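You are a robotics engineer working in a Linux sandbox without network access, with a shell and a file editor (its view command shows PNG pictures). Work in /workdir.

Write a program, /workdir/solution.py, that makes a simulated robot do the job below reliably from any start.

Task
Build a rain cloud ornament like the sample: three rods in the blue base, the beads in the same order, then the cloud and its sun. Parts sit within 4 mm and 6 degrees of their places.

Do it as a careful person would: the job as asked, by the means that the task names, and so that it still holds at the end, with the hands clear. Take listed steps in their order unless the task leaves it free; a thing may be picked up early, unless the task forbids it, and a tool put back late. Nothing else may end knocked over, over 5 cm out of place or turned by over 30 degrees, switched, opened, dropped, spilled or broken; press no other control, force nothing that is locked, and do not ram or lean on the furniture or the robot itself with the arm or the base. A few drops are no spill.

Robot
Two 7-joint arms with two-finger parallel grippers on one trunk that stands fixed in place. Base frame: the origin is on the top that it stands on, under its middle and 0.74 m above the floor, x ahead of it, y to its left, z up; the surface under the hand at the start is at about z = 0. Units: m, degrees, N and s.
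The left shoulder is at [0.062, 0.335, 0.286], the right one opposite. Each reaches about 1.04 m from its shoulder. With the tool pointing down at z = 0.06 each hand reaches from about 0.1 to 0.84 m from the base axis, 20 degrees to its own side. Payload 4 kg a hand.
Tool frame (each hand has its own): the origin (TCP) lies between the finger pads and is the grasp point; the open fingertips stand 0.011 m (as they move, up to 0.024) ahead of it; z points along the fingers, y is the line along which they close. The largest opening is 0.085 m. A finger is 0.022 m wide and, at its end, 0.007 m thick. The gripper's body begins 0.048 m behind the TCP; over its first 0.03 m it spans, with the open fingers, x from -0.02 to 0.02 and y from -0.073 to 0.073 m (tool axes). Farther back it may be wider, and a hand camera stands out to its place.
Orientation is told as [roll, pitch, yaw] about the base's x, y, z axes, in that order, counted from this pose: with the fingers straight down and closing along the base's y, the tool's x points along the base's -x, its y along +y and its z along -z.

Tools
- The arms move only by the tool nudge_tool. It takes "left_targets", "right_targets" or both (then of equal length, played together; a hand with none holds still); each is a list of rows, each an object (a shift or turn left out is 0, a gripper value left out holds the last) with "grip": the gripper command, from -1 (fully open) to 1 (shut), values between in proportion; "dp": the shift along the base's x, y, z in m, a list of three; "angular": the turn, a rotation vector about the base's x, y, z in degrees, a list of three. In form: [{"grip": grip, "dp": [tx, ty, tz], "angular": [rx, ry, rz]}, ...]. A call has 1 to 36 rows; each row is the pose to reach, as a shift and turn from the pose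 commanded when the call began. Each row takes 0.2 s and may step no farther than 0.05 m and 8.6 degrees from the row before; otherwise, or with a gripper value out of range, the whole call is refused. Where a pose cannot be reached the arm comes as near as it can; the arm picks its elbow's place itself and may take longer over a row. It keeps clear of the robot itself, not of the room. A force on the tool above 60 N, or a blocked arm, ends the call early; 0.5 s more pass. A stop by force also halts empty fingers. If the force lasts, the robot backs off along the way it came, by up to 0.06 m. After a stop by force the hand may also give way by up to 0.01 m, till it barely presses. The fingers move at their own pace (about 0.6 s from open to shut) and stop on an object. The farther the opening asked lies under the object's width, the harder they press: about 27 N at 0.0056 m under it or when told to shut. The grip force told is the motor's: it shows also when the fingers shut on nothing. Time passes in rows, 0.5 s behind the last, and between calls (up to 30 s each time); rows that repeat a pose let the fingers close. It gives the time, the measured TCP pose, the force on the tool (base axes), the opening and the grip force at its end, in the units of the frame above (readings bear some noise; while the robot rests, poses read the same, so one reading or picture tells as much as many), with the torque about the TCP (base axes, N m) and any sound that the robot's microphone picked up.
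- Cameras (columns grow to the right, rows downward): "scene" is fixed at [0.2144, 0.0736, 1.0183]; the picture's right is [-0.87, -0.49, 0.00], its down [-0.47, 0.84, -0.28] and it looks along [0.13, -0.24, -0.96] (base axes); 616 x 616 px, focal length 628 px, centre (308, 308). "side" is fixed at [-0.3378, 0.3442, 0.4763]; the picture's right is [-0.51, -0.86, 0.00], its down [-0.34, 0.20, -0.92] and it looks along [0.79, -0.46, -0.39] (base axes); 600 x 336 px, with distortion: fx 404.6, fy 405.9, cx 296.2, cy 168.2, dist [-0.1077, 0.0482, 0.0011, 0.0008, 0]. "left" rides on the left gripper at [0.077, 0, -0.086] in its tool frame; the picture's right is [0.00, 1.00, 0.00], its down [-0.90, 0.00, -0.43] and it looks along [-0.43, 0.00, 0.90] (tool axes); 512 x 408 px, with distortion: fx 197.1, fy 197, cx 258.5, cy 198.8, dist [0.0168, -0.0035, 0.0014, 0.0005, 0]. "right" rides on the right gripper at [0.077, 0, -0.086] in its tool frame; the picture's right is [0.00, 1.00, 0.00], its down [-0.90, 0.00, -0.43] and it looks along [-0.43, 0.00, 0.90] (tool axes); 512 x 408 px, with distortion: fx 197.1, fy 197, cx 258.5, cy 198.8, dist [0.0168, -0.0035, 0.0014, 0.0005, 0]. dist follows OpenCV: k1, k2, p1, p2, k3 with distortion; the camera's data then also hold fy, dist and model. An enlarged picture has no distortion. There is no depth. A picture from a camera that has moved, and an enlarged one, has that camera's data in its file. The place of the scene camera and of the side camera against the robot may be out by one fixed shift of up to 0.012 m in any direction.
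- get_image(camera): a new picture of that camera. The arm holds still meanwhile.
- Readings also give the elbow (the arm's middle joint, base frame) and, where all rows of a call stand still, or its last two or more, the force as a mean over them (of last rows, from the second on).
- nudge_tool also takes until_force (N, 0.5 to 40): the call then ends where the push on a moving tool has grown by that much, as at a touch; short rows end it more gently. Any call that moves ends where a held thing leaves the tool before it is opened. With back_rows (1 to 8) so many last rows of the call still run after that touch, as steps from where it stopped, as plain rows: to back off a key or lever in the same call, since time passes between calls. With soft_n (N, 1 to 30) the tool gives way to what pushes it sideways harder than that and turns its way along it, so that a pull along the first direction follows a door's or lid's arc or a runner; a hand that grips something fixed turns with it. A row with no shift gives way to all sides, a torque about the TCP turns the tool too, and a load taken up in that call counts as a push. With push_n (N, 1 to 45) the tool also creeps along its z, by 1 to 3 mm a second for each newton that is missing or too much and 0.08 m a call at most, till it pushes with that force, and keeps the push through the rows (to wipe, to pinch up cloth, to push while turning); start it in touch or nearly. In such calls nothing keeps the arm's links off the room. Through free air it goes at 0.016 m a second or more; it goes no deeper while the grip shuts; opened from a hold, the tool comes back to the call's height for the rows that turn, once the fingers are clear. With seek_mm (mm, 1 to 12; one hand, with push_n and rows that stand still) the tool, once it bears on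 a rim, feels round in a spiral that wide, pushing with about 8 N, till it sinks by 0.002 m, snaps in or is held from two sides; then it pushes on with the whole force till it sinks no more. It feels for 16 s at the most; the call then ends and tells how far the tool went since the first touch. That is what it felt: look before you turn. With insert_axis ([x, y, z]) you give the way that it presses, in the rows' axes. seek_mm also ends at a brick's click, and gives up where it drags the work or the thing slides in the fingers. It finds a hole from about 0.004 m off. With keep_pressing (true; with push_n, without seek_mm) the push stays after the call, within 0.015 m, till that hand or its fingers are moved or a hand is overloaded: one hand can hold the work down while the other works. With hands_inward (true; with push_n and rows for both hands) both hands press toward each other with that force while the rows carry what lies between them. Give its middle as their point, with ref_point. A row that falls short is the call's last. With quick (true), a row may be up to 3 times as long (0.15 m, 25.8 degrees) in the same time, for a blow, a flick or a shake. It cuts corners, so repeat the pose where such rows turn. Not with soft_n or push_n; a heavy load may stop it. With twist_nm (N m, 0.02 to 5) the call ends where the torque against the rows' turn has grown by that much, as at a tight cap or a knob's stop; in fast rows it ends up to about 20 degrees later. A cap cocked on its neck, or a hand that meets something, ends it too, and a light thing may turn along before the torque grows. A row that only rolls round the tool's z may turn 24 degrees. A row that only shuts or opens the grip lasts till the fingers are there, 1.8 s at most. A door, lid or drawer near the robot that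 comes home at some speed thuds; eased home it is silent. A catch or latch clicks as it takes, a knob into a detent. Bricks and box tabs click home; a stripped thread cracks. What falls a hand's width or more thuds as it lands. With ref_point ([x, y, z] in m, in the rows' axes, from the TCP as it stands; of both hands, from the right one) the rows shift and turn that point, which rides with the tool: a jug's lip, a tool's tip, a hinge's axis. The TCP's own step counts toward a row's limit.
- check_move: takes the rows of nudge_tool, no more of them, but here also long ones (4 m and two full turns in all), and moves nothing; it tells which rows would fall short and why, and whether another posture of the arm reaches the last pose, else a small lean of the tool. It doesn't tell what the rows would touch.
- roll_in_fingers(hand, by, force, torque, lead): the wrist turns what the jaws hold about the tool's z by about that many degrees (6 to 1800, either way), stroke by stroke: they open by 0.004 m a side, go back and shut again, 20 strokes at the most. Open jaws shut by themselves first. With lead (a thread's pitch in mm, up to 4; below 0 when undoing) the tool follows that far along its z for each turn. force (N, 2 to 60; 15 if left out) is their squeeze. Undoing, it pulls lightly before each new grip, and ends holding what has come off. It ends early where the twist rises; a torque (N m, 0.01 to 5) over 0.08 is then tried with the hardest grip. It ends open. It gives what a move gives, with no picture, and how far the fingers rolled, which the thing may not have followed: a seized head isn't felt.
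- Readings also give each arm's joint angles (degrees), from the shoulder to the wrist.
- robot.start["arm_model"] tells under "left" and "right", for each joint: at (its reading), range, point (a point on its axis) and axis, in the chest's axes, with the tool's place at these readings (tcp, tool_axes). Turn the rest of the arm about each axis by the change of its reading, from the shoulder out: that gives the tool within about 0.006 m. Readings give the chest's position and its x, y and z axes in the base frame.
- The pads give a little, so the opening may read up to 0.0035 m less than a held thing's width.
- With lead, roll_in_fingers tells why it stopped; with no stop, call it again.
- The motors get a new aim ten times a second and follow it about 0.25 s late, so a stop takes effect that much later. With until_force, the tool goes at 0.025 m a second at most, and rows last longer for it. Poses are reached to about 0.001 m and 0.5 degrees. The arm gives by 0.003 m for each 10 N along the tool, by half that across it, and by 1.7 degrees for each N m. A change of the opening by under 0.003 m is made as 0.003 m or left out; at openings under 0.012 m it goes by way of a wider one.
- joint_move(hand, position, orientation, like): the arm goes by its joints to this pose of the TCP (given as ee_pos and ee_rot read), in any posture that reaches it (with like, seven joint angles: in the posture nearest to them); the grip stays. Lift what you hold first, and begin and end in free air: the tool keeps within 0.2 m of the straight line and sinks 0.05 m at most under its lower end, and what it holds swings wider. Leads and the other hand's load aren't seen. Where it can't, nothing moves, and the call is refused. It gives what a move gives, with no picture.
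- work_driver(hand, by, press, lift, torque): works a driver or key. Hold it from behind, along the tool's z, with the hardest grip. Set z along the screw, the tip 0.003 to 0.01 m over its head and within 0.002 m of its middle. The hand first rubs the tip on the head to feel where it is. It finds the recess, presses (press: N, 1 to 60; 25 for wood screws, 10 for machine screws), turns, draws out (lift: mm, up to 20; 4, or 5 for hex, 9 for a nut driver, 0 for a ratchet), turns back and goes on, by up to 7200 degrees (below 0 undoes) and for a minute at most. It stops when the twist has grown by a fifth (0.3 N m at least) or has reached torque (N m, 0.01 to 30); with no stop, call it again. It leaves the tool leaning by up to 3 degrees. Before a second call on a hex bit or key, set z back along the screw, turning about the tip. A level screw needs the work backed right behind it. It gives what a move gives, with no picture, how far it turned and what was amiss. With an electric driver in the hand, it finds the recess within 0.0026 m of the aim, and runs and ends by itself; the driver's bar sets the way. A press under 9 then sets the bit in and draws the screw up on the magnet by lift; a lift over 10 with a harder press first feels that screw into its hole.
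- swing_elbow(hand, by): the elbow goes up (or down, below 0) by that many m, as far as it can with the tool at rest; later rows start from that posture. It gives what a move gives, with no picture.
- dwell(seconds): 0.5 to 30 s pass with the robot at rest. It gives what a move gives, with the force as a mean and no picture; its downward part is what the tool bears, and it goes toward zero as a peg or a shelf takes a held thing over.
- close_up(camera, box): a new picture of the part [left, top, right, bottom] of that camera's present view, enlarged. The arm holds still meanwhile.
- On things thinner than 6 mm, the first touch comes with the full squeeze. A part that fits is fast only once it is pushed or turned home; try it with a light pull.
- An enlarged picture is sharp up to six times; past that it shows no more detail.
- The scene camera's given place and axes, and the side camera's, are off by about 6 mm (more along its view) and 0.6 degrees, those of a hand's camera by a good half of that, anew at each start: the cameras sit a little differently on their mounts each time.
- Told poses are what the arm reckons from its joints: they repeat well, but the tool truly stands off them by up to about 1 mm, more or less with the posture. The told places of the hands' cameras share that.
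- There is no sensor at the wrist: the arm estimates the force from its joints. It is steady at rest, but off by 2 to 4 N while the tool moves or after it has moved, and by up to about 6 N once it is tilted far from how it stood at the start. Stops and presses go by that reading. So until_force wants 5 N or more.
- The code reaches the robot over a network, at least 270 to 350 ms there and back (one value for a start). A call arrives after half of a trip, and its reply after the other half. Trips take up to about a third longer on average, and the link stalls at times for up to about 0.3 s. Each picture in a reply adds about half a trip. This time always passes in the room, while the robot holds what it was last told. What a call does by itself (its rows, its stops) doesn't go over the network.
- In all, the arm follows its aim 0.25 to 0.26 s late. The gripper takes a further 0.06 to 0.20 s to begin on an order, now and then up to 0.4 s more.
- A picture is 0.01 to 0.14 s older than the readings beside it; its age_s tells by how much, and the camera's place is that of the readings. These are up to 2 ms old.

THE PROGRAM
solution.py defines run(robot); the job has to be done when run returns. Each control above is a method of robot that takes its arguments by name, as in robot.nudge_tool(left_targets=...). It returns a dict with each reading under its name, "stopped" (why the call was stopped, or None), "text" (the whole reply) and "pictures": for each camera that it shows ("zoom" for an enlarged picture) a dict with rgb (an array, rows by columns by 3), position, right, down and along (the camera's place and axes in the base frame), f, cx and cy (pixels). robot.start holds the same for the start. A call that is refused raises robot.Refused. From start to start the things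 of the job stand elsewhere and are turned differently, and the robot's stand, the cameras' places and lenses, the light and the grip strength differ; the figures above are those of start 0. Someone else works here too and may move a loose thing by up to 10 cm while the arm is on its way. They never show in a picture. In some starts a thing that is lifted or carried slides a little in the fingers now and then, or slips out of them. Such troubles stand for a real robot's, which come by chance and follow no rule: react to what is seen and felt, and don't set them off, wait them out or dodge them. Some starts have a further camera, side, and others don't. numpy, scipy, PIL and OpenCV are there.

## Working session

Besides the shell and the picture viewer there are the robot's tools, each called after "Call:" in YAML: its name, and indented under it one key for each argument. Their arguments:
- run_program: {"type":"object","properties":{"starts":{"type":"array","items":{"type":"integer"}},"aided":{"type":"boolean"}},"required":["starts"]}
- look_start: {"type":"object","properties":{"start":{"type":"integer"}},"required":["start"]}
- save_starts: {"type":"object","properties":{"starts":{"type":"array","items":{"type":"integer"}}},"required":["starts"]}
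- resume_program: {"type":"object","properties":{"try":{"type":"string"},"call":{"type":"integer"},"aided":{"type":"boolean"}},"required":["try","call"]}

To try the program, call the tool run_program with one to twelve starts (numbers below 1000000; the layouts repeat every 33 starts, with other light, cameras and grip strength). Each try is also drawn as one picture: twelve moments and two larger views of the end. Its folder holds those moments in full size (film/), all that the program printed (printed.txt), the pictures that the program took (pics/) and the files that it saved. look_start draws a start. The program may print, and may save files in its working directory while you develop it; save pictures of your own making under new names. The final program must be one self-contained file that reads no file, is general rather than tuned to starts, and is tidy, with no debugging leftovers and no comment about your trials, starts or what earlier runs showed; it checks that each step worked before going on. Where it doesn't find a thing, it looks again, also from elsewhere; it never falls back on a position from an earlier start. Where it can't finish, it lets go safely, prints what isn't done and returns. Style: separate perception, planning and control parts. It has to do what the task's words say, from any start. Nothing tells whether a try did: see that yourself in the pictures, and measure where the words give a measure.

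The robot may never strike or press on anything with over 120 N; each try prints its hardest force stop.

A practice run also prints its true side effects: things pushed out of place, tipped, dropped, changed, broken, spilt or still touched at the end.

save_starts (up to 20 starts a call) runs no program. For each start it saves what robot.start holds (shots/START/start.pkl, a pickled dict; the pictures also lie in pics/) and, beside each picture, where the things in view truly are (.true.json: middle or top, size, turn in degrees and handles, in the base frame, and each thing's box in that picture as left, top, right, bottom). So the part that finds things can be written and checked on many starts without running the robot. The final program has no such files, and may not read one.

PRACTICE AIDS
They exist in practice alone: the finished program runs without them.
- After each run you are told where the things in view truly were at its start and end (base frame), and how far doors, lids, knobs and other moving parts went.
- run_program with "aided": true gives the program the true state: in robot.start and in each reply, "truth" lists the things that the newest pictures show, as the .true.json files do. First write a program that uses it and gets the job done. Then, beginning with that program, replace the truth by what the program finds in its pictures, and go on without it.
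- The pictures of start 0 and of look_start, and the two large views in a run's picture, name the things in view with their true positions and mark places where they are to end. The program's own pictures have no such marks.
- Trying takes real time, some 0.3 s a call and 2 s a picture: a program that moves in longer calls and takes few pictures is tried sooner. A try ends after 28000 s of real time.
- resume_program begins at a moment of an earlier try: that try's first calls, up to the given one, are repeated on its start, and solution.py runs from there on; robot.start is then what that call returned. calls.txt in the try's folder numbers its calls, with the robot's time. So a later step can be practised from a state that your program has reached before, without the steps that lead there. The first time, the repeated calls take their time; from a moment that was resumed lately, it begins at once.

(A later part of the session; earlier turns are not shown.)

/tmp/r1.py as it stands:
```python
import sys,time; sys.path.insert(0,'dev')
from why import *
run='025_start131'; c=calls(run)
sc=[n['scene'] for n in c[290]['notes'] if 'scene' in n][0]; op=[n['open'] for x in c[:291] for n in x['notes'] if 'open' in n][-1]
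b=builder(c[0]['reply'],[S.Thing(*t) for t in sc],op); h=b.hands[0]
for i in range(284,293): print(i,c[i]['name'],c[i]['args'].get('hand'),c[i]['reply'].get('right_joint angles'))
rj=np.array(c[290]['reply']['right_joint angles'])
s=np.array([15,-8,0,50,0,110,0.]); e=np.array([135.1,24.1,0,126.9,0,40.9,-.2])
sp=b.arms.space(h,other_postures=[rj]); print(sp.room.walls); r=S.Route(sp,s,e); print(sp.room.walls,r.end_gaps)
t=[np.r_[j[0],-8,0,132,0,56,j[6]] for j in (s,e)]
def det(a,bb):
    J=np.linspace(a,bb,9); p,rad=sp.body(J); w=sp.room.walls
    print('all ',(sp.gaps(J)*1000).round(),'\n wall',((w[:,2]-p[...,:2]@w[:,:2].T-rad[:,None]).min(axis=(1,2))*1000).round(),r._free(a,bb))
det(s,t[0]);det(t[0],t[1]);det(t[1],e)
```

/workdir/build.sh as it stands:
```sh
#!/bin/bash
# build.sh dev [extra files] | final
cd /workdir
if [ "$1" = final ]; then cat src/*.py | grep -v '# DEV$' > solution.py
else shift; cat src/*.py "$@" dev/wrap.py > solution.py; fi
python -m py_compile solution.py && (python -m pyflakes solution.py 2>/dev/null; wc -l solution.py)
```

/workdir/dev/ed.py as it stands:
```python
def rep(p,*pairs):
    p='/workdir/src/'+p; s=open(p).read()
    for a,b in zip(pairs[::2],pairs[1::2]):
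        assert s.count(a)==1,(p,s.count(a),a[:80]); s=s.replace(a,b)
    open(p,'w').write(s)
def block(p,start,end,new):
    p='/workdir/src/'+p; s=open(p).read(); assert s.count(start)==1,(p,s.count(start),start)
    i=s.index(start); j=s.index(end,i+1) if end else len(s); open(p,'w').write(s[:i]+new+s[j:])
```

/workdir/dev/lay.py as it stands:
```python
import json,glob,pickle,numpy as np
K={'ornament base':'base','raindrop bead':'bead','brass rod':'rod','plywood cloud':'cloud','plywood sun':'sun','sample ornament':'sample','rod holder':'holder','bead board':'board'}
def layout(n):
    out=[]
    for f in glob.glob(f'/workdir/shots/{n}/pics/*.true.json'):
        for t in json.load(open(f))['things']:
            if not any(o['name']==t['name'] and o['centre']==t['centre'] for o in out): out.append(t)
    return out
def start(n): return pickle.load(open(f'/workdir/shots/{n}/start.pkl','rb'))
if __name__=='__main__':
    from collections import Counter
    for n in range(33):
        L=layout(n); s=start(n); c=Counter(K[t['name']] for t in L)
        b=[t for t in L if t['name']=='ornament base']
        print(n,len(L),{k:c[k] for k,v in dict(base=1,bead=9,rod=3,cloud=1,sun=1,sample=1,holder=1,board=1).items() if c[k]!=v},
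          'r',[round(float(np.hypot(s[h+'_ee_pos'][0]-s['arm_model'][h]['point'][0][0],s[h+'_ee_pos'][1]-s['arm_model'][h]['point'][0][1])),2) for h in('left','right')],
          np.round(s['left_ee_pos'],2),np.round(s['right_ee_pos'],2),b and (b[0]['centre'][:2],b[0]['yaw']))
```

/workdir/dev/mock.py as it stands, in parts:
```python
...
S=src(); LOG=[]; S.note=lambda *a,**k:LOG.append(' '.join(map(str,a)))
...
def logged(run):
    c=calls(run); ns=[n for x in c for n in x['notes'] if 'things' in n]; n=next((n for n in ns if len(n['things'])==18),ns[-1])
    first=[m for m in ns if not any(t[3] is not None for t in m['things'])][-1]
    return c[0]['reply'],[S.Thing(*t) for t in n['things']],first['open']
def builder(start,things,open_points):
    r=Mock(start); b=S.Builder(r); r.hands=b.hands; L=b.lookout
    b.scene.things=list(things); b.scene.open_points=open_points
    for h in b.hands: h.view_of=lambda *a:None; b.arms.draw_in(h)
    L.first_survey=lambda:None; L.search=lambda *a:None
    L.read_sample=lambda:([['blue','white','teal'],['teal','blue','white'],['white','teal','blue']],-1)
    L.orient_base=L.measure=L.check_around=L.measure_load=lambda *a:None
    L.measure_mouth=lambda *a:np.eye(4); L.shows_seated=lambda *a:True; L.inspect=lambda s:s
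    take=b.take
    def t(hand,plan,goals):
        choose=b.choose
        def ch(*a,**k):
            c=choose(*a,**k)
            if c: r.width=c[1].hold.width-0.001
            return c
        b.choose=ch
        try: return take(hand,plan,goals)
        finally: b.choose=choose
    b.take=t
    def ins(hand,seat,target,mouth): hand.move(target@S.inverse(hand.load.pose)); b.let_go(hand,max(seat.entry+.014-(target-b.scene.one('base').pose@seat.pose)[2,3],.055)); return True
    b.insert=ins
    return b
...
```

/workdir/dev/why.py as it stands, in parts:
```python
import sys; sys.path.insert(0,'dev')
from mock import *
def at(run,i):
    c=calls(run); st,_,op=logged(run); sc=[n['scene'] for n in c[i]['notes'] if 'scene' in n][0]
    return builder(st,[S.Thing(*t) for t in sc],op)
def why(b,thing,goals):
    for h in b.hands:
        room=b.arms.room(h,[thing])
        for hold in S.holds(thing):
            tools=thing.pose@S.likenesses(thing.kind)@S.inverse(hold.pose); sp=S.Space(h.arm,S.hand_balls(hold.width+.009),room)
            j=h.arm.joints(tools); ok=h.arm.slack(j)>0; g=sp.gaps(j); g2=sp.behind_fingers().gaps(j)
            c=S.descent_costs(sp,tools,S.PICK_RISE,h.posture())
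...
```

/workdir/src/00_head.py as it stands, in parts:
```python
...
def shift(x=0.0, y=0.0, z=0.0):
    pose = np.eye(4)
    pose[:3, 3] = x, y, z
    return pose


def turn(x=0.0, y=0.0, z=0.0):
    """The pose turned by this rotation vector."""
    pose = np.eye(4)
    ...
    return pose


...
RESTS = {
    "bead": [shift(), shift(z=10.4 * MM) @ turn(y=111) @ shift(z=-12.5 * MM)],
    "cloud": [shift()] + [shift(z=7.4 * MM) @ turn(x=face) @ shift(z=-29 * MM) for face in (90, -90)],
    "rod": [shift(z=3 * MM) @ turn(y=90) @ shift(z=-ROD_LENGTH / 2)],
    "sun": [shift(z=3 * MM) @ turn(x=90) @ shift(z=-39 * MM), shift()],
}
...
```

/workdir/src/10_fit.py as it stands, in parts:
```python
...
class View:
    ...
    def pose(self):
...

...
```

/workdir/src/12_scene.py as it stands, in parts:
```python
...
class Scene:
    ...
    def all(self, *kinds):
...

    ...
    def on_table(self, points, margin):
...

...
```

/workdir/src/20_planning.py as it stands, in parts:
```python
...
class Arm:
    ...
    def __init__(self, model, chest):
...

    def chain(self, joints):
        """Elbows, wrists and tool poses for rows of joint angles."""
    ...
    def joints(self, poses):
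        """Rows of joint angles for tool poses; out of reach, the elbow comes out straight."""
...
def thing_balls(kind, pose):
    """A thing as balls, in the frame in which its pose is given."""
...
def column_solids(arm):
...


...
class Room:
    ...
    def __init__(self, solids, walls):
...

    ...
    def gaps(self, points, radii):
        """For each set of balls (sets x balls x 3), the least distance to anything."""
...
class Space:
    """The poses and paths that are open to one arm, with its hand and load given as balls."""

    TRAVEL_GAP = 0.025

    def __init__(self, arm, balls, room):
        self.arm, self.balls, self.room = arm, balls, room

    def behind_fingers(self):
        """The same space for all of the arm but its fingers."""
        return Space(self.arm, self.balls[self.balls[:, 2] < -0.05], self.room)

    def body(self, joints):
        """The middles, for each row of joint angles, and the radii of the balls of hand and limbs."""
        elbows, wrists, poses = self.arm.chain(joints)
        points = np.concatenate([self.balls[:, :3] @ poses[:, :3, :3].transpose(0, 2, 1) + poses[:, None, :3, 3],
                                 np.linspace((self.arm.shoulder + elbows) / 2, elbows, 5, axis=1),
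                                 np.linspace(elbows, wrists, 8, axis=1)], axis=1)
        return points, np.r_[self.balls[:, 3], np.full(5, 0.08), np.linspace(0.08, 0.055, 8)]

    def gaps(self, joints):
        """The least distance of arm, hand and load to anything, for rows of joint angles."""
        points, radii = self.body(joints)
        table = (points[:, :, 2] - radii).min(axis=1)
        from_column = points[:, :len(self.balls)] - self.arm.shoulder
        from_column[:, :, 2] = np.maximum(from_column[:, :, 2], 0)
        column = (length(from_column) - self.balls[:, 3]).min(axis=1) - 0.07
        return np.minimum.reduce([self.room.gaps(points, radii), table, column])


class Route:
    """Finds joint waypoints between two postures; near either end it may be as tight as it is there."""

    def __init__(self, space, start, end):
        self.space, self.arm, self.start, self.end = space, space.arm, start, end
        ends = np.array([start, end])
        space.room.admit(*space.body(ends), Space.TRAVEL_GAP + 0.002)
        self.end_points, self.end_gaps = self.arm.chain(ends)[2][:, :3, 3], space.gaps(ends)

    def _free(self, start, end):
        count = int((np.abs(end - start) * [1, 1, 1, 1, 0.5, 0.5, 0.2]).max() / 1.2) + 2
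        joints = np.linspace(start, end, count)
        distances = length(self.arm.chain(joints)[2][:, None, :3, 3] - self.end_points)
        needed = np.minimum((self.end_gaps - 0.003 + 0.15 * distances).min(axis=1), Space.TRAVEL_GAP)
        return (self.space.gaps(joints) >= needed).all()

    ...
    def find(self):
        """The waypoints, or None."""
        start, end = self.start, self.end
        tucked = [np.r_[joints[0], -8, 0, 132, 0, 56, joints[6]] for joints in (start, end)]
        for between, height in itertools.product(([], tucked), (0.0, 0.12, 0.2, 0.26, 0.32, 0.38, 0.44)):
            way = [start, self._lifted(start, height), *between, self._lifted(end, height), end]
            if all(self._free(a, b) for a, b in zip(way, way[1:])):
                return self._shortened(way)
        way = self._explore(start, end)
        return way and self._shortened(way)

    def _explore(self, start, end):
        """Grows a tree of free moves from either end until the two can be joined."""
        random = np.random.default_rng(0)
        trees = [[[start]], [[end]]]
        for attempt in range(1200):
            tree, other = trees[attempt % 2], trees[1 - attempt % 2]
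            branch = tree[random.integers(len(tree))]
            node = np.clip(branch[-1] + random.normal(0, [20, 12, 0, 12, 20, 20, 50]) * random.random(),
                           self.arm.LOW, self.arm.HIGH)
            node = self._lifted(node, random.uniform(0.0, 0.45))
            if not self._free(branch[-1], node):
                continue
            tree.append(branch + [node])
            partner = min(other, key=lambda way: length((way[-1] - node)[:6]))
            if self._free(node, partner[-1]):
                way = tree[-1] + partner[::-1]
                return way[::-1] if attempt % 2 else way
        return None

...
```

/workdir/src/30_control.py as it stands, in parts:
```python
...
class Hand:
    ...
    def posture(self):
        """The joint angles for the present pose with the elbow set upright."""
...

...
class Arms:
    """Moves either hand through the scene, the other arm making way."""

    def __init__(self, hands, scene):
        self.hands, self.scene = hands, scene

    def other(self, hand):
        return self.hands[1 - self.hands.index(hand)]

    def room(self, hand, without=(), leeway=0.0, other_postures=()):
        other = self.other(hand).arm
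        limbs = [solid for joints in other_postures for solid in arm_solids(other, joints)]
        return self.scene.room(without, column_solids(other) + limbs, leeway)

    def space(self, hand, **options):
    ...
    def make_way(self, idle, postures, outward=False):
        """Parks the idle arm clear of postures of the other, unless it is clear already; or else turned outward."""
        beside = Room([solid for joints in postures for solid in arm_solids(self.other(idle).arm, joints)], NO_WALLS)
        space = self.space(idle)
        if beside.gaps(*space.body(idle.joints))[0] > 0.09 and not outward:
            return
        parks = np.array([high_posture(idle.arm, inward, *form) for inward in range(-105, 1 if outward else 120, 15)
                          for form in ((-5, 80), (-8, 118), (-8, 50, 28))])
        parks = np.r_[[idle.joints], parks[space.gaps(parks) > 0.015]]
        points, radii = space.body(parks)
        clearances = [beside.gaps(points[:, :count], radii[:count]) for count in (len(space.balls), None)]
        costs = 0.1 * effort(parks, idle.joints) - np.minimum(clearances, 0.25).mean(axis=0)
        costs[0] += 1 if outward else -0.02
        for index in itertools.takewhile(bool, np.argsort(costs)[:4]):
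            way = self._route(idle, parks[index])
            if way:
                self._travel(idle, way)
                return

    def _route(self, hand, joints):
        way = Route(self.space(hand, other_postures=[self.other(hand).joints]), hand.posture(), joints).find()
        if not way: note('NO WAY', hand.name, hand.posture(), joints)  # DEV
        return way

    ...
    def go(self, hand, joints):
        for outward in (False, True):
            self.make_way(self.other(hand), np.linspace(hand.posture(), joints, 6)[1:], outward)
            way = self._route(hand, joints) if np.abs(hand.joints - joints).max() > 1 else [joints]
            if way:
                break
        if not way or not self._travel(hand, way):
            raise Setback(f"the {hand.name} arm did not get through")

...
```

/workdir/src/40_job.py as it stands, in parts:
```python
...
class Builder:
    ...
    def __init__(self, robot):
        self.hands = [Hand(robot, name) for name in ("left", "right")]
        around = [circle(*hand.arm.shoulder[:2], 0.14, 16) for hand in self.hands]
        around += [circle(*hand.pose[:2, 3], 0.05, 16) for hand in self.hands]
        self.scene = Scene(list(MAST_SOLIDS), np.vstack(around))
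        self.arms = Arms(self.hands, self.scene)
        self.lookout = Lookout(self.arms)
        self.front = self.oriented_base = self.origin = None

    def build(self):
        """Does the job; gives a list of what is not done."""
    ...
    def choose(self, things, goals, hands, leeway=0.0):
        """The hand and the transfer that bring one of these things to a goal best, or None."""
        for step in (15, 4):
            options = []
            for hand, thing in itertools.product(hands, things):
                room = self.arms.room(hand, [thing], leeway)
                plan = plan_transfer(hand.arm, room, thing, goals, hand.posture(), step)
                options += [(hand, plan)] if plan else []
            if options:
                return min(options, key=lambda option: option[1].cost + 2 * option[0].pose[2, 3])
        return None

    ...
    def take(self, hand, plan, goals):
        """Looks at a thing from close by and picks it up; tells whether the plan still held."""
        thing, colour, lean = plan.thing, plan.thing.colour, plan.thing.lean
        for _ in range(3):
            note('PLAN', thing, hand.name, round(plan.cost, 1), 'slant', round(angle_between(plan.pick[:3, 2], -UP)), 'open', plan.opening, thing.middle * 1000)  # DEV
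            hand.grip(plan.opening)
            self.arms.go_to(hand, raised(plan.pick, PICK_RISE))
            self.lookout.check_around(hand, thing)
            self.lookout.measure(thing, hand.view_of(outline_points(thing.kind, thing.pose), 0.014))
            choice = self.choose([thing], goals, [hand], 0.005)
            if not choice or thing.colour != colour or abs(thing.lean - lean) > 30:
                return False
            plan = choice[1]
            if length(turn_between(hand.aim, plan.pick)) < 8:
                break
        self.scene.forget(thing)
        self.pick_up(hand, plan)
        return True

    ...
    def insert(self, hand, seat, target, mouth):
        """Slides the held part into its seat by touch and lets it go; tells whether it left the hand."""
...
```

```bash
cd /workdir && python - <<'E'
import sys; sys.path.insert(0,'dev')
from ed import *
rep('20_planning.py','''        tucked = [np.r_[joints[0], -8, 0, 132, 0, 56, joints[6]] for joints in (start, end)]
        for between, height in itertools.product(([], tucked), (0.0, 0.12, 0.2, 0.26, 0.32, 0.38, 0.44)):
''','''        tucked = [[np.r_[joints[0], tuck, joints[6]] for joints in (start, end)] for tuck in self.TUCKS]
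        for between, height in itertools.product([[], *tucked], (0.0, 0.12, 0.2, 0.26, 0.32, 0.38, 0.44)):
''','''as tight as it is there."""

''','''as tight as it is there."""

    TUCKS = [(-8, 0, 132, 0, 56), (0, 0, 122, 0, 80)]  # the middle joints of an arm drawn in to pan
    random = np.random.default_rng(0)

''','''        random = np.random.default_rng(0)
        trees = [[[start]], [[end]]]
''','''        random, trees = self.random, [[[start]], [[end]]]
''')
rep('30_control.py','''    def _route(self, hand, joints):
        way = Route(self.space(hand, other_postures=[self.other(hand).joints]), hand.posture(), joints).find()
''','''    def _route(self, hand, joints, leeway=0.0):
        space = self.space(hand, leeway=leeway, other_postures=[self.other(hand).joints])
        way = Route(space, hand.posture(), joints).find()
''','''        for outward in (False, True):
            self.make_way(self.other(hand), np.linspace(hand.posture(), joints, 6)[1:], outward)
            way = self._route(hand, joints) if''','''        """Goes to a posture; if need be, with the other arm turned away and less room to the walls."""
        for outward, leeway in ((False, 0.0), (True, 0.0), (False, 0.015)):
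            self.make_way(self.other(hand), np.linspace(hand.posture(), joints, 6)[1:], outward)
            way = self._route(hand, joints, leeway) if''')
rep('40_job.py','''        self.front = self.oriented_base = self.origin = None
''','''        self.front = self.oriented_base = self.origin = None
        self.outings = Counter()  # how often each hand has set out for each thing
''','''                options += [(hand, plan)] if plan else []
            if options:
                return min(options, key=lambda option: option[1].cost + 2 * option[0].pose[2, 3])
''','''                if plan:
                    options.append((plan.cost + 2 * hand.pose[2, 3] + 5 * self.outings[hand, thing], hand, plan))
            if options:
                return min(options, key=lambda option: option[0])[1:]
''','''        thing, colour, lean = plan.thing, plan.thing.colour, plan.thing.lean
''','''        thing, colour, lean = plan.thing, plan.thing.colour, plan.thing.lean
        self.outings[hand, thing] += 1
''')
E
cat >> /tmp/r1.py <<'E'
t=[np.r_[j[0],S.Route.TUCKS[1],j[6]] for j in (s,e)]; print(h.arm.chain(t)[2][:,:3,3],h.arm.shoulder)
det(s,t[0]);det(t[0],t[1]);det(t[1],e)
for lee in (0,0,0,.015):
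    t0=time.time(); print(S.Route(b.arms.space(h,leeway=lee,other_postures=[rj]),s,e).find(),time.time()-t0)
E
python /tmp/r1.py | tail -12; tail -25 dev/mock.py
```

```text
[[ 0.21  0.29  0.25]
 [-0.05  0.22  0.25]] [0.06 0.33 0.29]
all  [27. 31. 27. 27. 31. 38. 45. 54. 57.] 
 wall [27. 31. 27. 27. 31. 38. 45. 54. 57.] True
all  [57. 57. 57. 57. 57. 57. 20. 15. 57.] 
 wall [57. 57. 57. 57. 57. 57. 57. 57. 57.] False
all  [57. 58. 56. 55. 55. 56. 55. 55. 54.] 
 wall [57. 63. 70. 76. 80. 83. 86. 89. 93.] True
None 6.204529285430908
None 5.7650673389434814
None 6.965279579162598
None 6.756043910980225
    take=b.take
    def t(hand,plan,goals):
        choose=b.choose
        def ch(*a,**k):
            c=choose(*a,**k)
            if c: r.width=c[1].hold.width-0.001
            return c
        b.choose=ch
        try: return take(hand,plan,goals)
        finally: b.choose=choose
    b.take=t
    def ins(hand,seat,target,mouth): hand.move(target@S.inverse(hand.load.pose)); b.let_go(hand,max(seat.entry+.014-(target-b.scene.one('base').pose@seat.pose)[2,3],.055)); return True
    b.insert=ins
    return b
def plot(scene,name='a',extra=()):
    im=np.full((700,900,3),255,np.uint8); P=lambda p:np.int32(np.c_[450-np.array(p)[:,1]*600,520-np.array(p)[:,0]*600])
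    cv2.polylines(im,[P(scene.open_points)],True,(0,160,0))
    for pose,half,rd in scene.fixed+S.thing_solids(scene.things)+list(extra):
        c=S.place(pose,np.array(list(__import__('itertools').product(*[(-h,h) for h in half]))))[:,:2]
        cv2.polylines(im,[cv2.convexHull(P((c[:,None]+S.circle(0,0,rd,12)).reshape(-1,2)))],True,(0,0,0))
    return im
if __name__=='__main__':
    for d in sorted(sum((glob.glob(f'/workdir/runs/{a}') for a in sys.argv[1:]),[])):
        LOG.clear(); t0=time.time(); b=builder(*logged(os.path.basename(d))); left=b.build()
        print(os.path.basename(d),round(time.time()-t0),left[:1],'picks',sum(l.startswith('grip') for l in LOG),'maxcost',max(float(l.split(' slant')[0].split()[-1]) for l in LOG if l.startswith('PLAN')),sorted({l[:60] for l in LOG if l.startswith(('SETBACK','NO WAY'))})[:3],flush=True)
```

```bash
cd /workdir && grep -n TRAVEL_GAP src/*.py && python - <<'E'
import sys; sys.path.insert(0,'dev')
from ed import *
rep('20_planning.py','''    TRAVEL_GAP = 0.025

''','','''(0, 0, 122, 0, 80)]''','''(-2, 0, 134, 0, 48)]''',
'''    """Finds joint waypoints between two postures; near either end it may be as tight as it is there."""''','''    """Finds joint waypoints that keep a gap to all things; near either end it may be as tight as it is there."""''',
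'''    def __init__(self, space, start, end):
        self.space, self.arm, self.start, self.end = space, space.arm, start, end
''','''    def __init__(self, space, start, end, gap):
        self.space, self.arm, self.start, self.end, self.gap = space, space.arm, start, end, gap
''','Space.TRAVEL_GAP + 0.002','gap + 0.002','Space.TRAVEL_GAP)','self.gap)')
rep('30_control.py','''    def _route(self, hand, joints, leeway=0.0):
        space = self.space(hand, leeway=leeway, other_postures=[self.other(hand).joints])
        way = Route(space, hand.posture(), joints).find()
''','''    def _route(self, hand, joints, gap):
        way = Route(self.space(hand, other_postures=[self.other(hand).joints]), hand.posture(), joints, gap).find()
''','''if need be, with the other arm turned away and less room to the walls."""
        for outward, leeway in ((False, 0.0), (True, 0.0), (False, 0.015)):''','''if need be, with the other arm turned away and by a narrower way."""
        for outward, gap in ((False, self.TRAVEL_GAP), (True, self.TRAVEL_GAP), (False, self.NARROW_GAP)):''',
'self._route(hand, joints, leeway)','self._route(hand, joints, gap)','self._route(idle, parks[index])','self._route(idle, parks[index], self.TRAVEL_GAP)',
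'''the other arm making way."""

''','''the other arm making way."""

    TRAVEL_GAP = 0.025
    NARROW_GAP = 0.01

''')
E
sed -i 's/S.Route(sp,s,e)/S.Route(sp,s,e,.025)/; s/for lee in (0,0,0,.015)/for lee in (.025,.01)/; s/leeway=lee,//; s/),s,e).find/),s,e,lee).find/' /tmp/r1.py; python /tmp/r1.py | tail -10
```

```text
src/20_planning.py:151:    TRAVEL_GAP = 0.025
src/20_planning.py:187:        space.room.admit(*space.body(ends), Space.TRAVEL_GAP + 0.002)
src/20_planning.py:194:        needed = np.minimum((self.end_gaps - 0.003 + 0.15 * distances).min(axis=1), Space.TRAVEL_GAP)
[[ 0.27  0.27  0.19]
 [-0.1   0.18  0.19]] [0.06 0.33 0.29]
all  [27. 25. 17. 13. 13. 18. 28. 42. 51.] 
 wall [27. 25. 17. 13. 13. 18. 28. 42. 51.] False
all  [51. 48. 45. 43. 43. 43. -4. 21. 47.] 
 wall [51. 48. 45. 43. 43. 43. 44. 45. 47.] False
all  [47. 60. 67. 68. 64. 61. 59. 56. 54.] 
 wall [47. 60. 67. 73. 79. 82. 86. 89. 93.] True
None 5.764604806900024
[array([ 15.,  -8.,   0.,  50.,   0., 110.,   0.]), array([ 64.39,   8.01,  -0.  , 109.45,   0.85, 110.18,  34.83]), array([130.23,  -6.45,  -0.  , 123.59,  -8.11,  61.87,  75.73]), array([135.1,  24.1,   0. , 126.9,   0. ,  40.9,  -0.2])] 1.6520607471466064
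```

```bash
cd /workdir && head -9 /tmp/r1.py | grep -v '^for i in' | sed 's/print(sp.room.walls); //; s/; print(sp.room.walls,r.end_gaps)//' > /tmp/r2.py && cat >> /tmp/r2.py <<'E'
import itertools
out=[]
for st,be,wr in itertools.product((-6,-4,-2,0),range(110,142,4),range(40,104,4)):
    g=[sp.gaps(np.array([[p,st,0,be,0,wr,q] for p in range(15,136,6)])).min() for q in (0,80,-80,160)]
    out.append((round(min(g)*1000),st,be,wr,np.round(np.array(g)*1000)))
for o in sorted(out,key=lambda o:-o[0])[:8]: print(o)
E
python /tmp/r2.py
```

```text
(28, -4, 122, 80, array([28., 28., 28., 28.]))
(28, -4, 130, 64, array([28., 28., 28., 28.]))
(27, -4, 126, 72, array([28., 27., 27., 28.]))
(27, -2, 126, 72, array([30., 27., 27., 30.]))
(27, -2, 130, 64, array([27., 31., 31., 33.]))
(26, 0, 130, 64, array([26., 31., 31., 33.]))
(25, -4, 134, 56, array([25., 28., 28., 28.]))
(24, -4, 138, 48, array([24., 28., 28., 26.]))
```

```bash
cd /workdir && python - <<'E'
import sys; sys.path.insert(0,'dev')
from ed import *
rep('20_planning.py','''    TUCKS = [(-8, 0, 132, 0, 56), (-2, 0, 134, 0, 48)]  # the middle joints of an arm drawn in to pan
''','''    TUCKS = [(-8, 0, 132, 0, 56), (-2, 0, 126, 0, 72), (0, 0, 130, 0, 64)]  # middle joints of an arm drawn in to pan
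''')
E
python /tmp/r1.py | tail -2 | cut -c1-300; ./build.sh dev; (timeout 570 python dev/mock.py '025_start131' '025_start128' '023_start105' '024_start11[3-7]' > /tmp/m1 2>&1 & timeout 570 python dev/mock.py '016_start32' '023_start10[0-4]' '024_start11[12]' > /tmp/m2 2>&1; wait; cat /tmp/m1 /tmp/m2 | cut -c1-200)
```

```text
None 5.824371337890625
[array([ 15.,  -8.,   0.,  50.,   0., 110.,   0.]), array([ 15.,  -2.,   0., 126.,   0.,  72.,   0.]), array([135.1,  -2. ,   0. , 126. ,   0. ,  72. ,  -0.2]), array([135.1,  24.1,   0. , 126.9,   0. ,  40.9,  -0.2])] 0.15469956398010254
2244 solution.py
023_start105 29 [] picks 14 maxcost 3.9 ['SETBACK the blue bead has turned in the fingers', 'SETBACK the teal bead has turned in the fingers', 'SETBACK the white bead has turned in the fingers']
024_start113 33 [] picks 14 maxcost 3.8 ['SETBACK the blue bead has turned in the fingers', 'SETBACK the teal bead has turned in the fingers', 'SETBACK the white bead has turned in the fingers']
024_start114 38 [] picks 14 maxcost 4.1 ['SETBACK the blue bead has turned in the fingers', 'SETBACK the teal bead has turned in the fingers', 'SETBACK the white bead has turned in the fingers']
024_start115 34 [] picks 14 maxcost 3.6 ['SETBACK the blue bead has turned in the fingers', 'SETBACK the teal bead has turned in the fingers', 'SETBACK the white bead has turned in the fingers']
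024_start116 36 [] picks 14 maxcost 3.8 ['SETBACK the blue bead has turned in the fingers', 'SETBACK the teal bead has turned in the fingers', 'SETBACK the white bead has turned in the fingers']
024_start117 30 [] picks 14 maxcost 4.5 ['SETBACK the blue bead has turned in the fingers', 'SETBACK the teal bead has turned in the fingers', 'SETBACK the white bead has turned in the fingers']
025_start128 32 [] picks 14 maxcost 4.7 ['SETBACK the blue bead has turned in the fingers', 'SETBACK the teal bead has turned in the fingers', 'SETBACK the white bead has turned in the fingers']
025_start131 25 [] picks 14 maxcost 4.7 ['SETBACK the blue bead has turned in the fingers', 'SETBACK the teal bead has turned in the fingers', 'SETBACK the white bead has turned in the fingers']
016_start32 29 [] picks 14 maxcost 4.7 ['SETBACK the blue bead has turned in the fingers', 'SETBACK the teal bead has turned in the fingers', 'SETBACK the white bead has turned in the fingers']
023_start100 38 [] picks 14 maxcost 3.7 ['SETBACK the blue bead has turned in the fingers', 'SETBACK the teal bead has turned in the fingers', 'SETBACK the white bead has turned in the fingers']
023_start101 37 [] picks 14 maxcost 3.6 ['SETBACK the blue bead has turned in the fingers', 'SETBACK the teal bead has turned in the fingers', 'SETBACK the white bead has turned in the fingers']
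023_start102 23 [] picks 14 maxcost 3.8 ['SETBACK the blue bead has turned in the fingers', 'SETBACK the teal bead has turned in the fingers', 'SETBACK the white bead has turned in the fingers']
023_start103 31 [] picks 14 maxcost 3.6 ['SETBACK the blue bead has turned in the fingers', 'SETBACK the teal bead has turned in the fingers', 'SETBACK the white bead has turned in the fingers']
023_start104 27 [] picks 14 maxcost 3.7 ['SETBACK the blue bead has turned in the fingers', 'SETBACK the teal bead has turned in the fingers', 'SETBACK the white bead has turned in the fingers']
024_start111 37 [] picks 14 maxcost 4.2 ['SETBACK the blue bead has turned in the fingers', 'SETBACK the teal bead has turned in the fingers', 'SETBACK the white bead has turned in the fingers']
024_start112 32 [] picks 14 maxcost 4.7 ['SETBACK the blue bead has turned in the fingers', 'SETBACK the teal bead has turned in the fingers', 'SETBACK the white bead has turned in the fingers']
```

```bash
cd /workdir && sed -i 's/L.orient_base=L.measure=L.check_around=L.measure_load=lambda \*a:None/L.orient_base=L.measure=L.check_around=lambda *a:None; L.measure_load=lambda *a:True/; s/L.inspect=lambda s:s/L.inspect=lambda s:s if len(s)>1 else []/' dev/mock.py && cat > dev/monte.py <<'E'
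import sys; sys.path.insert(0,'/workdir/dev')
from mock import *
runs=sorted(os.path.basename(d) for d in glob.glob('/workdir/runs/02[345]*'))
tight=[r for r in runs if int(r.split('start')[1])%33 in (3,6,11,14,15,17,18,29,32)]
def case(seed):
    R=np.random.default_rng(seed); run=R.choice(tight if seed%3 else runs); b=builder(*logged(run)); moved=[]
    cols=sum((S.column_solids(h.arm)[:1] for h in b.hands),[])
    for t in R.choice(b.scene.all('bead','cloud'),3,replace=False):
        for _ in range(50):
            d=R.uniform(.04,.1); a=R.uniform(0,6.3); p=t.pose[:3,3]*[1,1,0]+d*np.array([np.cos(a),np.sin(a),0])
            pose=S.shift(*p)@S.turn(z=R.uniform(0,360))@S.RESTS[t.kind][int(t.kind=='bead' and R.random()<.4)]
            B=S.thing_balls(t.kind,pose); rm=b.scene.room([t],cols)
            if rm.gaps(B[None,:,:3],B[:,3])[0]>.012 and b.scene.on_table(p,-.04): t.pose=pose; moved.append((t.kind,(p[:2]*1000).round().tolist(),round(t.lean))); break
    return run,b,moved
if __name__=='__main__':
  for seed in range(int(sys.argv[1]),int(sys.argv[2])):
    LOG.clear(); t0=time.time(); run,b,moved=case(seed); left=b.build()
    print(seed,run,round(time.time()-t0),left[:1],'picks',sum(l.startswith('grip') for l in LOG),sorted({l[:60] for l in LOG if l.startswith(('SETBACK','NO WAY'))})[:3],moved if left else '',flush=True)
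E
OMP_NUM_THREADS=1 OPENBLAS_NUM_THREADS=1 nohup nice python dev/monte.py 0 120 > /tmp/monte0 2>&1 &
sleep 100; cat /tmp/monte0
```

```text
0 025_start128 11 [] picks 14 [] 
1 024_start114 19 [] picks 14 [] 
2 025_start128 11 [] picks 14 [] 
3 025_start126 12 [] picks 14 [] 
4 024_start117 28 [] picks 14 [] 
5 024_start117 11 [] picks 14 [] 
```

Call:
run_program:
  starts: [131,164,197,161,138,146,147,135]

```text
start 131: the program ran to its end; ended at 872 s after 464 calls; force stops 0; side effects: none; picture: runs/026_start131/film.png
truly, at the start (base frame, m): ornament base middle [0.275, 0.004, 0.015], turned -162.0 degrees; raindrop bead middle [0.172, 0.158, 0.014], turned -157.0 degrees; raindrop bead middle [-0.027, 0.273, 0.014], turned 95.0 degrees; raindrop bead middle [0.032, 0.159, 0.026], turned -79.0 degrees; raindrop bead middle [-0.123, 0.147, 0.014], turned 148.0 degrees; raindrop bead middle [-0.074, 0.218, 0.01], turned 158.0 degrees; raindrop bead middle [0.105, 0.052, 0.014], turned 7.0 degrees; raindrop bead middle [-0.1, 0.224, 0.014], turned 39.0 degrees; raindrop bead middle [0.122, -0.028, 0.014], turned -106.0 degrees; raindrop bead middle [0.156, 0.105, 0.014], turned 37.0 degrees; brass rod middle [0.307, -0.139, 0.076], turned -34.0 degrees; brass rod middle [0.344, -0.165, 0.076], turned -34.0 degrees; brass rod middle [0.381, -0.19, 0.076], turned -34.0 degrees; plywood cloud middle [0.467, -0.124, 0.029], turned 7.0 degrees; plywood sun middle [0.372, -0.238, 0.039], turned -34.0 degrees; rod holder middle [0.324, -0.211, 0.02], turned -34.0 degrees
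truly, at the end (base frame, m): ornament base middle [0.275, 0.004, 0.015], turned -162.0 degrees; raindrop bead middle [0.275, 0.004, 0.071], turned -149.0 degrees; raindrop bead middle [0.235, -0.009, 0.044], turned -50.0 degrees; raindrop bead middle [0.275, 0.004, 0.044], turned -44.0 degrees; raindrop bead middle [0.234, -0.009, 0.071], turned 172.0 degrees; raindrop bead middle [-0.349, 0.07, 0.01], turned 116.0 degrees; raindrop bead middle [0.276, 0.004, 0.098], turned -47.0 degrees; raindrop bead middle [0.315, 0.017, 0.071], turned 40.0 degrees; raindrop bead middle [0.316, 0.017, 0.098], turned -125.0 degrees; raindrop bead middle [0.315, 0.017, 0.044], turned 18.0 degrees; brass rod middle [0.235, -0.009, 0.072], turned -27.0 degrees; brass rod middle [0.315, 0.017, 0.072], turned 3.0 degrees; brass rod middle [0.275, 0.004, 0.072], turned 18.0 degrees; plywood cloud middle [0.467, -0.124, 0.029], turned 7.0 degrees; plywood sun middle [0.372, -0.238, 0.039], turned -34.0 degrees; sample ornament middle [0.494, 0.082, 0.121], turned -56.0 degrees
Not done: blue bead (no blue bead was found), cloud, sun

start 164: the program ran to its end; ended at 886 s after 434 calls; force stops 0; side effects: none; picture: runs/026_start164/film.png
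truly, at the start (base frame, m): ornament base middle [0.275, 0.004, 0.015], turned -162.0 degrees; raindrop bead middle [0.172, 0.158, 0.014], turned -157.0 degrees; raindrop bead middle [-0.027, 0.273, 0.014], turned 95.0 degrees; raindrop bead middle [0.032, 0.159, 0.026], turned -79.0 degrees; raindrop bead middle [-0.123, 0.147, 0.014], turned 148.0 degrees; raindrop bead middle [-0.074, 0.218, 0.01], turned 158.0 degrees; raindrop bead middle [0.105, 0.052, 0.014], turned 7.0 degrees; raindrop bead middle [-0.1, 0.224, 0.014], turned 39.0 degrees; raindrop bead middle [0.122, -0.028, 0.014], turned -106.0 degrees; raindrop bead middle [0.156, 0.105, 0.014], turned 37.0 degrees; brass rod middle [0.307, -0.139, 0.076], turned -34.0 degrees; brass rod middle [0.344, -0.165, 0.076], turned -34.0 degrees; brass rod middle [0.381, -0.19, 0.076], turned -34.0 degrees; plywood cloud middle [0.467, -0.124, 0.029], turned 7.0 degrees; plywood sun middle [0.372, -0.238, 0.039], turned -34.0 degrees; sample ornament middle [0.494, 0.082, 0.121], turned -56.0 degrees
truly, at the end (base frame, m): ornament base middle [0.275, 0.004, 0.015], turned -162.0 degrees; raindrop bead middle [0.315, 0.017, 0.044], turned -158.0 degrees; raindrop bead middle [0.235, -0.009, 0.044], turned 43.0 degrees; raindrop bead middle [0.275, 0.004, 0.044], turned -39.0 degrees; raindrop bead middle [0.236, -0.009, 0.071], turned 154.0 degrees; raindrop bead middle [0.235, -0.008, 0.098], turned -93.0 degrees; raindrop bead middle [0.276, 0.005, 0.098], turned -50.0 degrees; raindrop bead middle [0.316, 0.018, 0.071], turned 42.0 degrees; raindrop bead middle [0.315, 0.018, 0.098], turned -120.0 degrees; raindrop bead middle [0.276, 0.004, 0.071], turned 23.0 degrees; brass rod middle [0.235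, -0.009, 0.072], turned -27.0 degrees; brass rod middle [0.315, 0.018, 0.072], turned 3.0 degrees; brass rod middle [0.275, 0.005, 0.072], turned 19.0 degrees; plywood cloud middle [0.274, 0.005, 0.151], turned -162.0 degrees; plywood sun middle [0.235, -0.007, 0.172], turned 18.0 degrees; sample ornament middle [0.494, 0.082, 0.121], turned -56.0 degrees
The ornament is built.

start 197: the program ran to its end; ended at 860 s after 475 calls; force stops 0; side effects: none; picture: runs/026_start197/film.png
truly, at the start (base frame, m): ornament base middle [0.275, 0.004, 0.015], turned -162.0 degrees; raindrop bead middle [0.172, 0.158, 0.014], turned -157.0 degrees; raindrop bead middle [-0.027, 0.273, 0.014], turned 95.0 degrees; raindrop bead middle [0.032, 0.159, 0.026], turned -79.0 degrees; raindrop bead middle [-0.123, 0.147, 0.014], turned 148.0 degrees; raindrop bead middle [-0.074, 0.218, 0.01], turned 158.0 degrees; raindrop bead middle [0.105, 0.052, 0.014], turned 7.0 degrees; raindrop bead middle [-0.1, 0.224, 0.014], turned 39.0 degrees; raindrop bead middle [0.122, -0.028, 0.014], turned -106.0 degrees; raindrop bead middle [0.156, 0.105, 0.014], turned 37.0 degrees; brass rod middle [0.307, -0.139, 0.076], turned -34.0 degrees; brass rod middle [0.344, -0.165, 0.076], turned -34.0 degrees; brass rod middle [0.381, -0.19, 0.076], turned -34.0 degrees; plywood cloud middle [0.467, -0.124, 0.029], turned 7.0 degrees; plywood sun middle [0.372, -0.238, 0.039], turned -34.0 degrees; sample ornament middle [0.494, 0.082, 0.121], turned -56.0 degrees
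truly, at the end (base frame, m): ornament base middle [0.275, 0.004, 0.015], turned -162.0 degrees; raindrop bead middle [0.275, 0.004, 0.071], turned -154.0 degrees; raindrop bead middle [0.235, -0.009, 0.044], turned -37.0 degrees; raindrop bead middle [0.275, 0.004, 0.044], turned -38.0 degrees; raindrop bead middle [0.235, -0.009, 0.071], turned 160.0 degrees; raindrop bead middle [0.235, -0.008, 0.098], turned -81.0 degrees; raindrop bead middle [0.276, 0.005, 0.098], turned -52.0 degrees; raindrop bead middle [0.315, 0.018, 0.071], turned 55.0 degrees; raindrop bead middle [0.315, 0.017, 0.098], turned -124.0 degrees; raindrop bead middle [0.315, 0.017, 0.044], turned 26.0 degrees; brass rod middle [0.235, -0.009, 0.072], turned -27.0 degrees; brass rod middle [0.315, 0.017, 0.072], turned 4.0 degrees; brass rod middle [0.275, 0.004, 0.072], turned 18.0 degrees; plywood cloud middle [0.275, 0.004, 0.151], turned -162.0 degrees; plywood sun middle [0.236, -0.008, 0.172], turned 19.0 degrees; sample ornament middle [0.494, 0.082, 0.121], turned -56.0 degrees
The ornament is built.

start 161: the program ran to its end; ended at 639 s after 390 calls; force stops 0; side effects: none; picture: runs/026_start161/film.png
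truly, at the start (base frame, m): ornament base middle [0.321, -0.078, 0.015], turned 79.0 degrees; raindrop bead middle [0.062, 0.083, 0.026], turned 40.0 degrees; raindrop bead middle [0.172, -0.046, 0.014], turned 150.0 degrees; raindrop bead middle [0.077, 0.221, 0.014], turned -62.0 degrees; raindrop bead middle [0.041, 0.168, 0.014], turned -64.0 degrees; raindrop bead middle [0.262, 0.04, 0.014], turned -73.0 degrees; raindrop bead middle [0.202, 0.034, 0.014], turned 114.0 degrees; raindrop bead middle [0.146, 0.103, 0.026], turned -148.0 degrees; raindrop bead middle [-0.025, 0.086, 0.014], turned 152.0 degrees; raindrop bead middle [0.218, 0.172, 0.014], turned 13.0 degrees; brass rod middle [0.47, -0.158, 0.076], turned -40.0 degrees; brass rod middle [0.504, -0.187, 0.076], turned -40.0 degrees; brass rod middle [0.538, -0.216, 0.076], turned -40.0 degrees; plywood cloud middle [0.201, -0.24, 0.029], turned -98.0 degrees; plywood sun middle [0.525, -0.263, 0.039], turned -40.0 degrees; rod holder middle [0.479, -0.231, 0.02], turned -40.0 degrees
truly, at the end (base frame, m): ornament base middle [0.321, -0.078, 0.015], turned 79.0 degrees; raindrop bead middle [0.329, -0.036, 0.098], turned 77.0 degrees; raindrop bead middle [0.329, -0.036, 0.044], turned -170.0 degrees; raindrop bead middle [0.313, -0.119, 0.098], turned -93.0 degrees; raindrop bead middle [0.321, -0.078, 0.044], turned -133.0 degrees; raindrop bead middle [0.313, -0.119, 0.044], turned -94.0 degrees; raindrop bead middle [0.321, -0.078, 0.098], turned 79.0 degrees; raindrop bead middle [0.313, -0.119, 0.071], turned 168.0 degrees; raindrop bead middle [0.33, -0.036, 0.071], turned -173.0 degrees; raindrop bead middle [0.321, -0.077, 0.071], turned -19.0 degrees; brass rod middle [0.321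, -0.078, 0.072], turned -41.0 degrees; brass rod middle [0.313, -0.119, 0.072], turned -71.0 degrees; brass rod middle [0.329, -0.037, 0.072], turned 19.0 degrees; plywood cloud middle [0.322, -0.077, 0.151], turned 79.0 degrees; plywood sun middle [0.329, -0.036, 0.172], turned 78.0 degrees; sample ornament middle [0.488, 0.019, 0.121], turned -44.0 degrees
The ornament is built.

start 138: the program ran to its end; ended at 956 s after 527 calls; force stops 0; side effects: none; picture: runs/026_start138/film.png
truly, at the start (base frame, m): ornament base middle [0.364, 0.104, 0.015], turned 164.0 degrees; raindrop bead middle [-0.051, 0.066, 0.014], turned 40.0 degrees; raindrop bead middle [0.192, 0.145, 0.014], turned -178.0 degrees; raindrop bead middle [0.064, 0.185, 0.014], turned -168.0 degrees; raindrop bead middle [0.319, -0.06, 0.014], turned -44.0 degrees; raindrop bead middle [-0.028, 0.109, 0.014], turned -21.0 degrees; raindrop bead middle [0.164, -0.018, 0.014], turned 118.0 degrees; raindrop bead middle [0.425, -0.077, 0.014], turned -115.0 degrees; raindrop bead middle [0.177, 0.069, 0.026], turned 61.0 degrees; raindrop bead middle [0.218, -0.157, 0.014], turned 129.0 degrees; brass rod middle [0.411, -0.174, 0.076], turned -34.0 degrees; brass rod middle [0.448, -0.2, 0.076], turned -34.0 degrees; brass rod middle [0.485, -0.225, 0.076], turned -34.0 degrees; plywood cloud middle [0.294, -0.379, 0.029], turned -47.0 degrees; plywood sun middle [0.476, -0.273, 0.039], turned -34.0 degrees; rod holder middle [0.428, -0.247, 0.02], turned -34.0 degrees
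truly, at the end (base frame, m): ornament base middle [0.364, 0.104, 0.015], turned 164.0 degrees; raindrop bead middle [0.323, 0.117, 0.098], turned 116.0 degrees; raindrop bead middle [0.405, 0.093, 0.071], turned 132.0 degrees; raindrop bead middle [0.323, 0.117, 0.071], turned -115.0 degrees; raindrop bead middle [0.405, 0.094, 0.098], turned -53.0 degrees; raindrop bead middle [0.405, 0.093, 0.044], turned -62.0 degrees; raindrop bead middle [0.324, 0.116, 0.044], turned 108.0 degrees; raindrop bead middle [0.365, 0.105, 0.098], turned -98.0 degrees; raindrop bead middle [0.364, 0.104, 0.044], turned -10.0 degrees; raindrop bead middle [0.364, 0.105, 0.071], turned -165.0 degrees; brass rod middle [0.364, 0.105, 0.072], turned -16.0 degrees; brass rod middle [0.405, 0.093, 0.072], turned -15.0 degrees; brass rod middle [0.324, 0.117, 0.072], turned -17.0 degrees; plywood cloud middle [0.363, 0.106, 0.151], turned 164.0 degrees; plywood sun middle [0.324, 0.118, 0.172], turned -16.0 degrees; bead board middle [0.103, 0.088, 0.01], turned -45.0 degrees
The ornament is built.

start 146: the program ran to its end; ended at 1011 s after 456 calls; force stops 0; side effects: none; picture: runs/026_start146/film.png
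truly, at the start (base frame, m): ornament base middle [0.337, 0.22, 0.015], turned 170.0 degrees; raindrop bead middle [0.215, -0.137, 0.014], turned 159.0 degrees; raindrop bead middle [-0.024, 0.156, 0.014], turned 75.0 degrees; raindrop bead middle [0.189, 0.119, 0.026], turned -144.0 degrees; raindrop bead middle [0.366, 0.028, 0.014], turned 101.0 degrees; raindrop bead middle [0.236, 0.001, 0.014], turned 159.0 degrees; raindrop bead middle [0.298, -0.057, 0.014], turned -142.0 degrees; raindrop bead middle [0.406, -0.11, 0.014], turned -79.0 degrees; raindrop bead middle [0.181, -0.082, 0.014], turned 152.0 degrees; raindrop bead middle [0.264, -0.241, 0.014], turned 60.0 degrees; brass rod middle [0.464, -0.227, 0.076], turned -68.0 degrees; brass rod middle [0.481, -0.269, 0.076], turned -68.0 degrees; brass rod middle [0.497, -0.31, 0.076], turned -68.0 degrees; plywood cloud middle [0.55, -0.148, 0.029], turned -175.0 degrees; plywood sun middle [0.463, -0.345, 0.039], turned -68.0 degrees; sample ornament middle [0.538, 0.078, 0.121], turned -62.0 degrees
truly, at the end (base frame, m): ornament base middle [0.337, 0.22, 0.015], turned 170.0 degrees; raindrop bead middle [0.296, 0.228, 0.098], turned -150.0 degrees; raindrop bead middle [0.296, 0.228, 0.044], turned 45.0 degrees; raindrop bead middle [0.297, 0.228, 0.071], turned -174.0 degrees; raindrop bead middle [0.337, 0.22, 0.044], turned 96.0 degrees; raindrop bead middle [0.338, 0.221, 0.071], turned 152.0 degrees; raindrop bead middle [0.379, 0.213, 0.071], turned -94.0 degrees; raindrop bead middle [0.337, 0.221, 0.098], turned -78.0 degrees; raindrop bead middle [0.38, 0.213, 0.098], turned -156.0 degrees; raindrop bead middle [0.379, 0.213, 0.044], turned 112.0 degrees; brass rod middle [0.337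, 0.22, 0.072], turned 20.0 degrees; brass rod middle [0.379, 0.213, 0.072], turned -55.0 degrees; brass rod middle [0.296, 0.228, 0.072], turned -25.0 degrees; plywood cloud middle [0.423, -0.127, 0.007], turned 172.0 degrees; plywood sun middle [0.463, -0.345, 0.039], turned -68.0 degrees; rod holder middle [0.438, -0.296, 0.02], turned -68.0 degrees
Not done: cloud (the cloud is out of the hands' reach), sun

start 147: the program ran to its end; ended at 653 s after 381 calls; force stops 0; side effects: none; picture: runs/026_start147/film.png
truly, at the start (base frame, m): ornament base middle [0.328, 0.024, 0.015], turned 35.0 degrees; raindrop bead middle [0.022, 0.146, 0.014], turned 150.0 degrees; raindrop bead middle [0.115, 0.202, 0.014], turned -2.0 degrees; raindrop bead middle [0.089, 0.085, 0.026], turned 103.0 degrees; raindrop bead middle [0.214, 0.034, 0.014], turned -129.0 degrees; raindrop bead middle [0.051, 0.221, 0.014], turned 104.0 degrees; raindrop bead middle [0.194, 0.166, 0.014], turned -146.0 degrees; raindrop bead middle [0.199, -0.048, 0.014], turned -57.0 degrees; raindrop bead middle [0.227, 0.131, 0.01], turned 120.0 degrees; raindrop bead middle [0.351, -0.162, 0.014], turned 176.0 degrees; brass rod middle [0.453, -0.163, 0.076], turned -25.0 degrees; brass rod middle [0.494, -0.183, 0.076], turned -25.0 degrees; brass rod middle [0.534, -0.202, 0.076], turned -25.0 degrees; plywood cloud middle [0.261, -0.171, 0.029], turned 140.0 degrees; plywood sun middle [0.533, -0.251, 0.039], turned -25.0 degrees; rod holder middle [0.481, -0.232, 0.02], turned -25.0 degrees
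truly, at the end (base frame, m): ornament base middle [0.328, 0.024, 0.015], turned 35.0 degrees; raindrop bead middle [0.294, 0.0, 0.044], turned 50.0 degrees; raindrop bead middle [0.362, 0.048, 0.044], turned 173.0 degrees; raindrop bead middle [0.294, 0.0, 0.098], turned 114.0 degrees; raindrop bead middle [0.328, 0.024, 0.044], turned 152.0 degrees; raindrop bead middle [0.363, 0.049, 0.098], turned 37.0 degrees; raindrop bead middle [0.328, 0.025, 0.098], turned 170.0 degrees; raindrop bead middle [0.294, 0.0, 0.071], turned -93.0 degrees; raindrop bead middle [0.363, 0.048, 0.071], turned -130.0 degrees; raindrop bead middle [0.328, 0.024, 0.071], turned -144.0 degrees; brass rod middle [0.328, 0.024, 0.072], turned 6.0 degrees; brass rod middle [0.294, 0.0, 0.072], turned 6.0 degrees; brass rod middle [0.363, 0.049, 0.072], turned 21.0 degrees; plywood cloud middle [0.329, 0.025, 0.151], turned 36.0 degrees; plywood sun middle [0.362, 0.049, 0.172], turned 35.0 degrees; bead board middle [0.103, 0.088, 0.01], turned -45.0 degrees
The ornament is built.

start 135: the program ran to its end; ended at 690 s after 383 calls; force stops 0; side effects: none; picture: runs/026_start135/film.png
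truly, at the start (base frame, m): ornament base middle [0.191, 0.15, 0.015], turned 3.0 degrees; raindrop bead middle [0.391, 0.209, 0.014], turned -73.0 degrees; raindrop bead middle [0.274, 0.332, 0.026], turned 165.0 degrees; raindrop bead middle [0.421, 0.298, 0.014], turned -14.0 degrees; raindrop bead middle [0.4, 0.438, 0.014], turned 160.0 degrees; raindrop bead middle [0.294, 0.476, 0.014], turned -79.0 degrees; raindrop bead middle [0.339, 0.46, 0.014], turned 18.0 degrees; raindrop bead middle [0.176, 0.412, 0.014], turned -41.0 degrees; raindrop bead middle [0.413, 0.166, 0.014], turned -88.0 degrees; raindrop bead middle [0.222, 0.475, 0.014], turned -59.0 degrees; brass rod middle [0.219, -0.008, 0.076], turned -61.0 degrees; brass rod middle [0.241, -0.047, 0.076], turned -61.0 degrees; brass rod middle [0.263, -0.087, 0.076], turned -61.0 degrees; plywood cloud middle [0.447, -0.152, 0.029], turned 89.0 degrees; plywood sun middle [0.233, -0.126, 0.039], turned -61.0 degrees; sample ornament middle [0.586, 0.096, 0.121], turned -80.0 degrees
truly, at the end (base frame, m): ornament base middle [0.191, 0.15, 0.015], turned 3.0 degrees; raindrop bead middle [0.191, 0.15, 0.071], turned -83.0 degrees; raindrop bead middle [0.191, 0.15, 0.098], turned -167.0 degrees; raindrop bead middle [0.149, 0.148, 0.098], turned -26.0 degrees; raindrop bead middle [0.233, 0.153, 0.071], turned -121.0 degrees; raindrop bead middle [0.149, 0.148, 0.044], turned -125.0 degrees; raindrop bead middle [0.149, 0.148, 0.071], turned -22.0 degrees; raindrop bead middle [0.233, 0.153, 0.044], turned -18.0 degrees; raindrop bead middle [0.191, 0.151, 0.044], turned -125.0 degrees; raindrop bead middle [0.233, 0.154, 0.098], turned -135.0 degrees; brass rod middle [0.191, 0.15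, 0.072], turned -56.0 degrees; brass rod middle [0.149, 0.148, 0.072], turned -57.0 degrees; plywood cloud middle [0.192, 0.151, 0.151], turned 4.0 degrees; plywood sun middle [0.233, 0.153, 0.172], turned 4.0 degrees; rod holder middle [0.202, -0.08, 0.02], turned -61.0 degrees; bead board middle [0.292, 0.325, 0.01], turned -89.0 degrees
The ornament is built.
```

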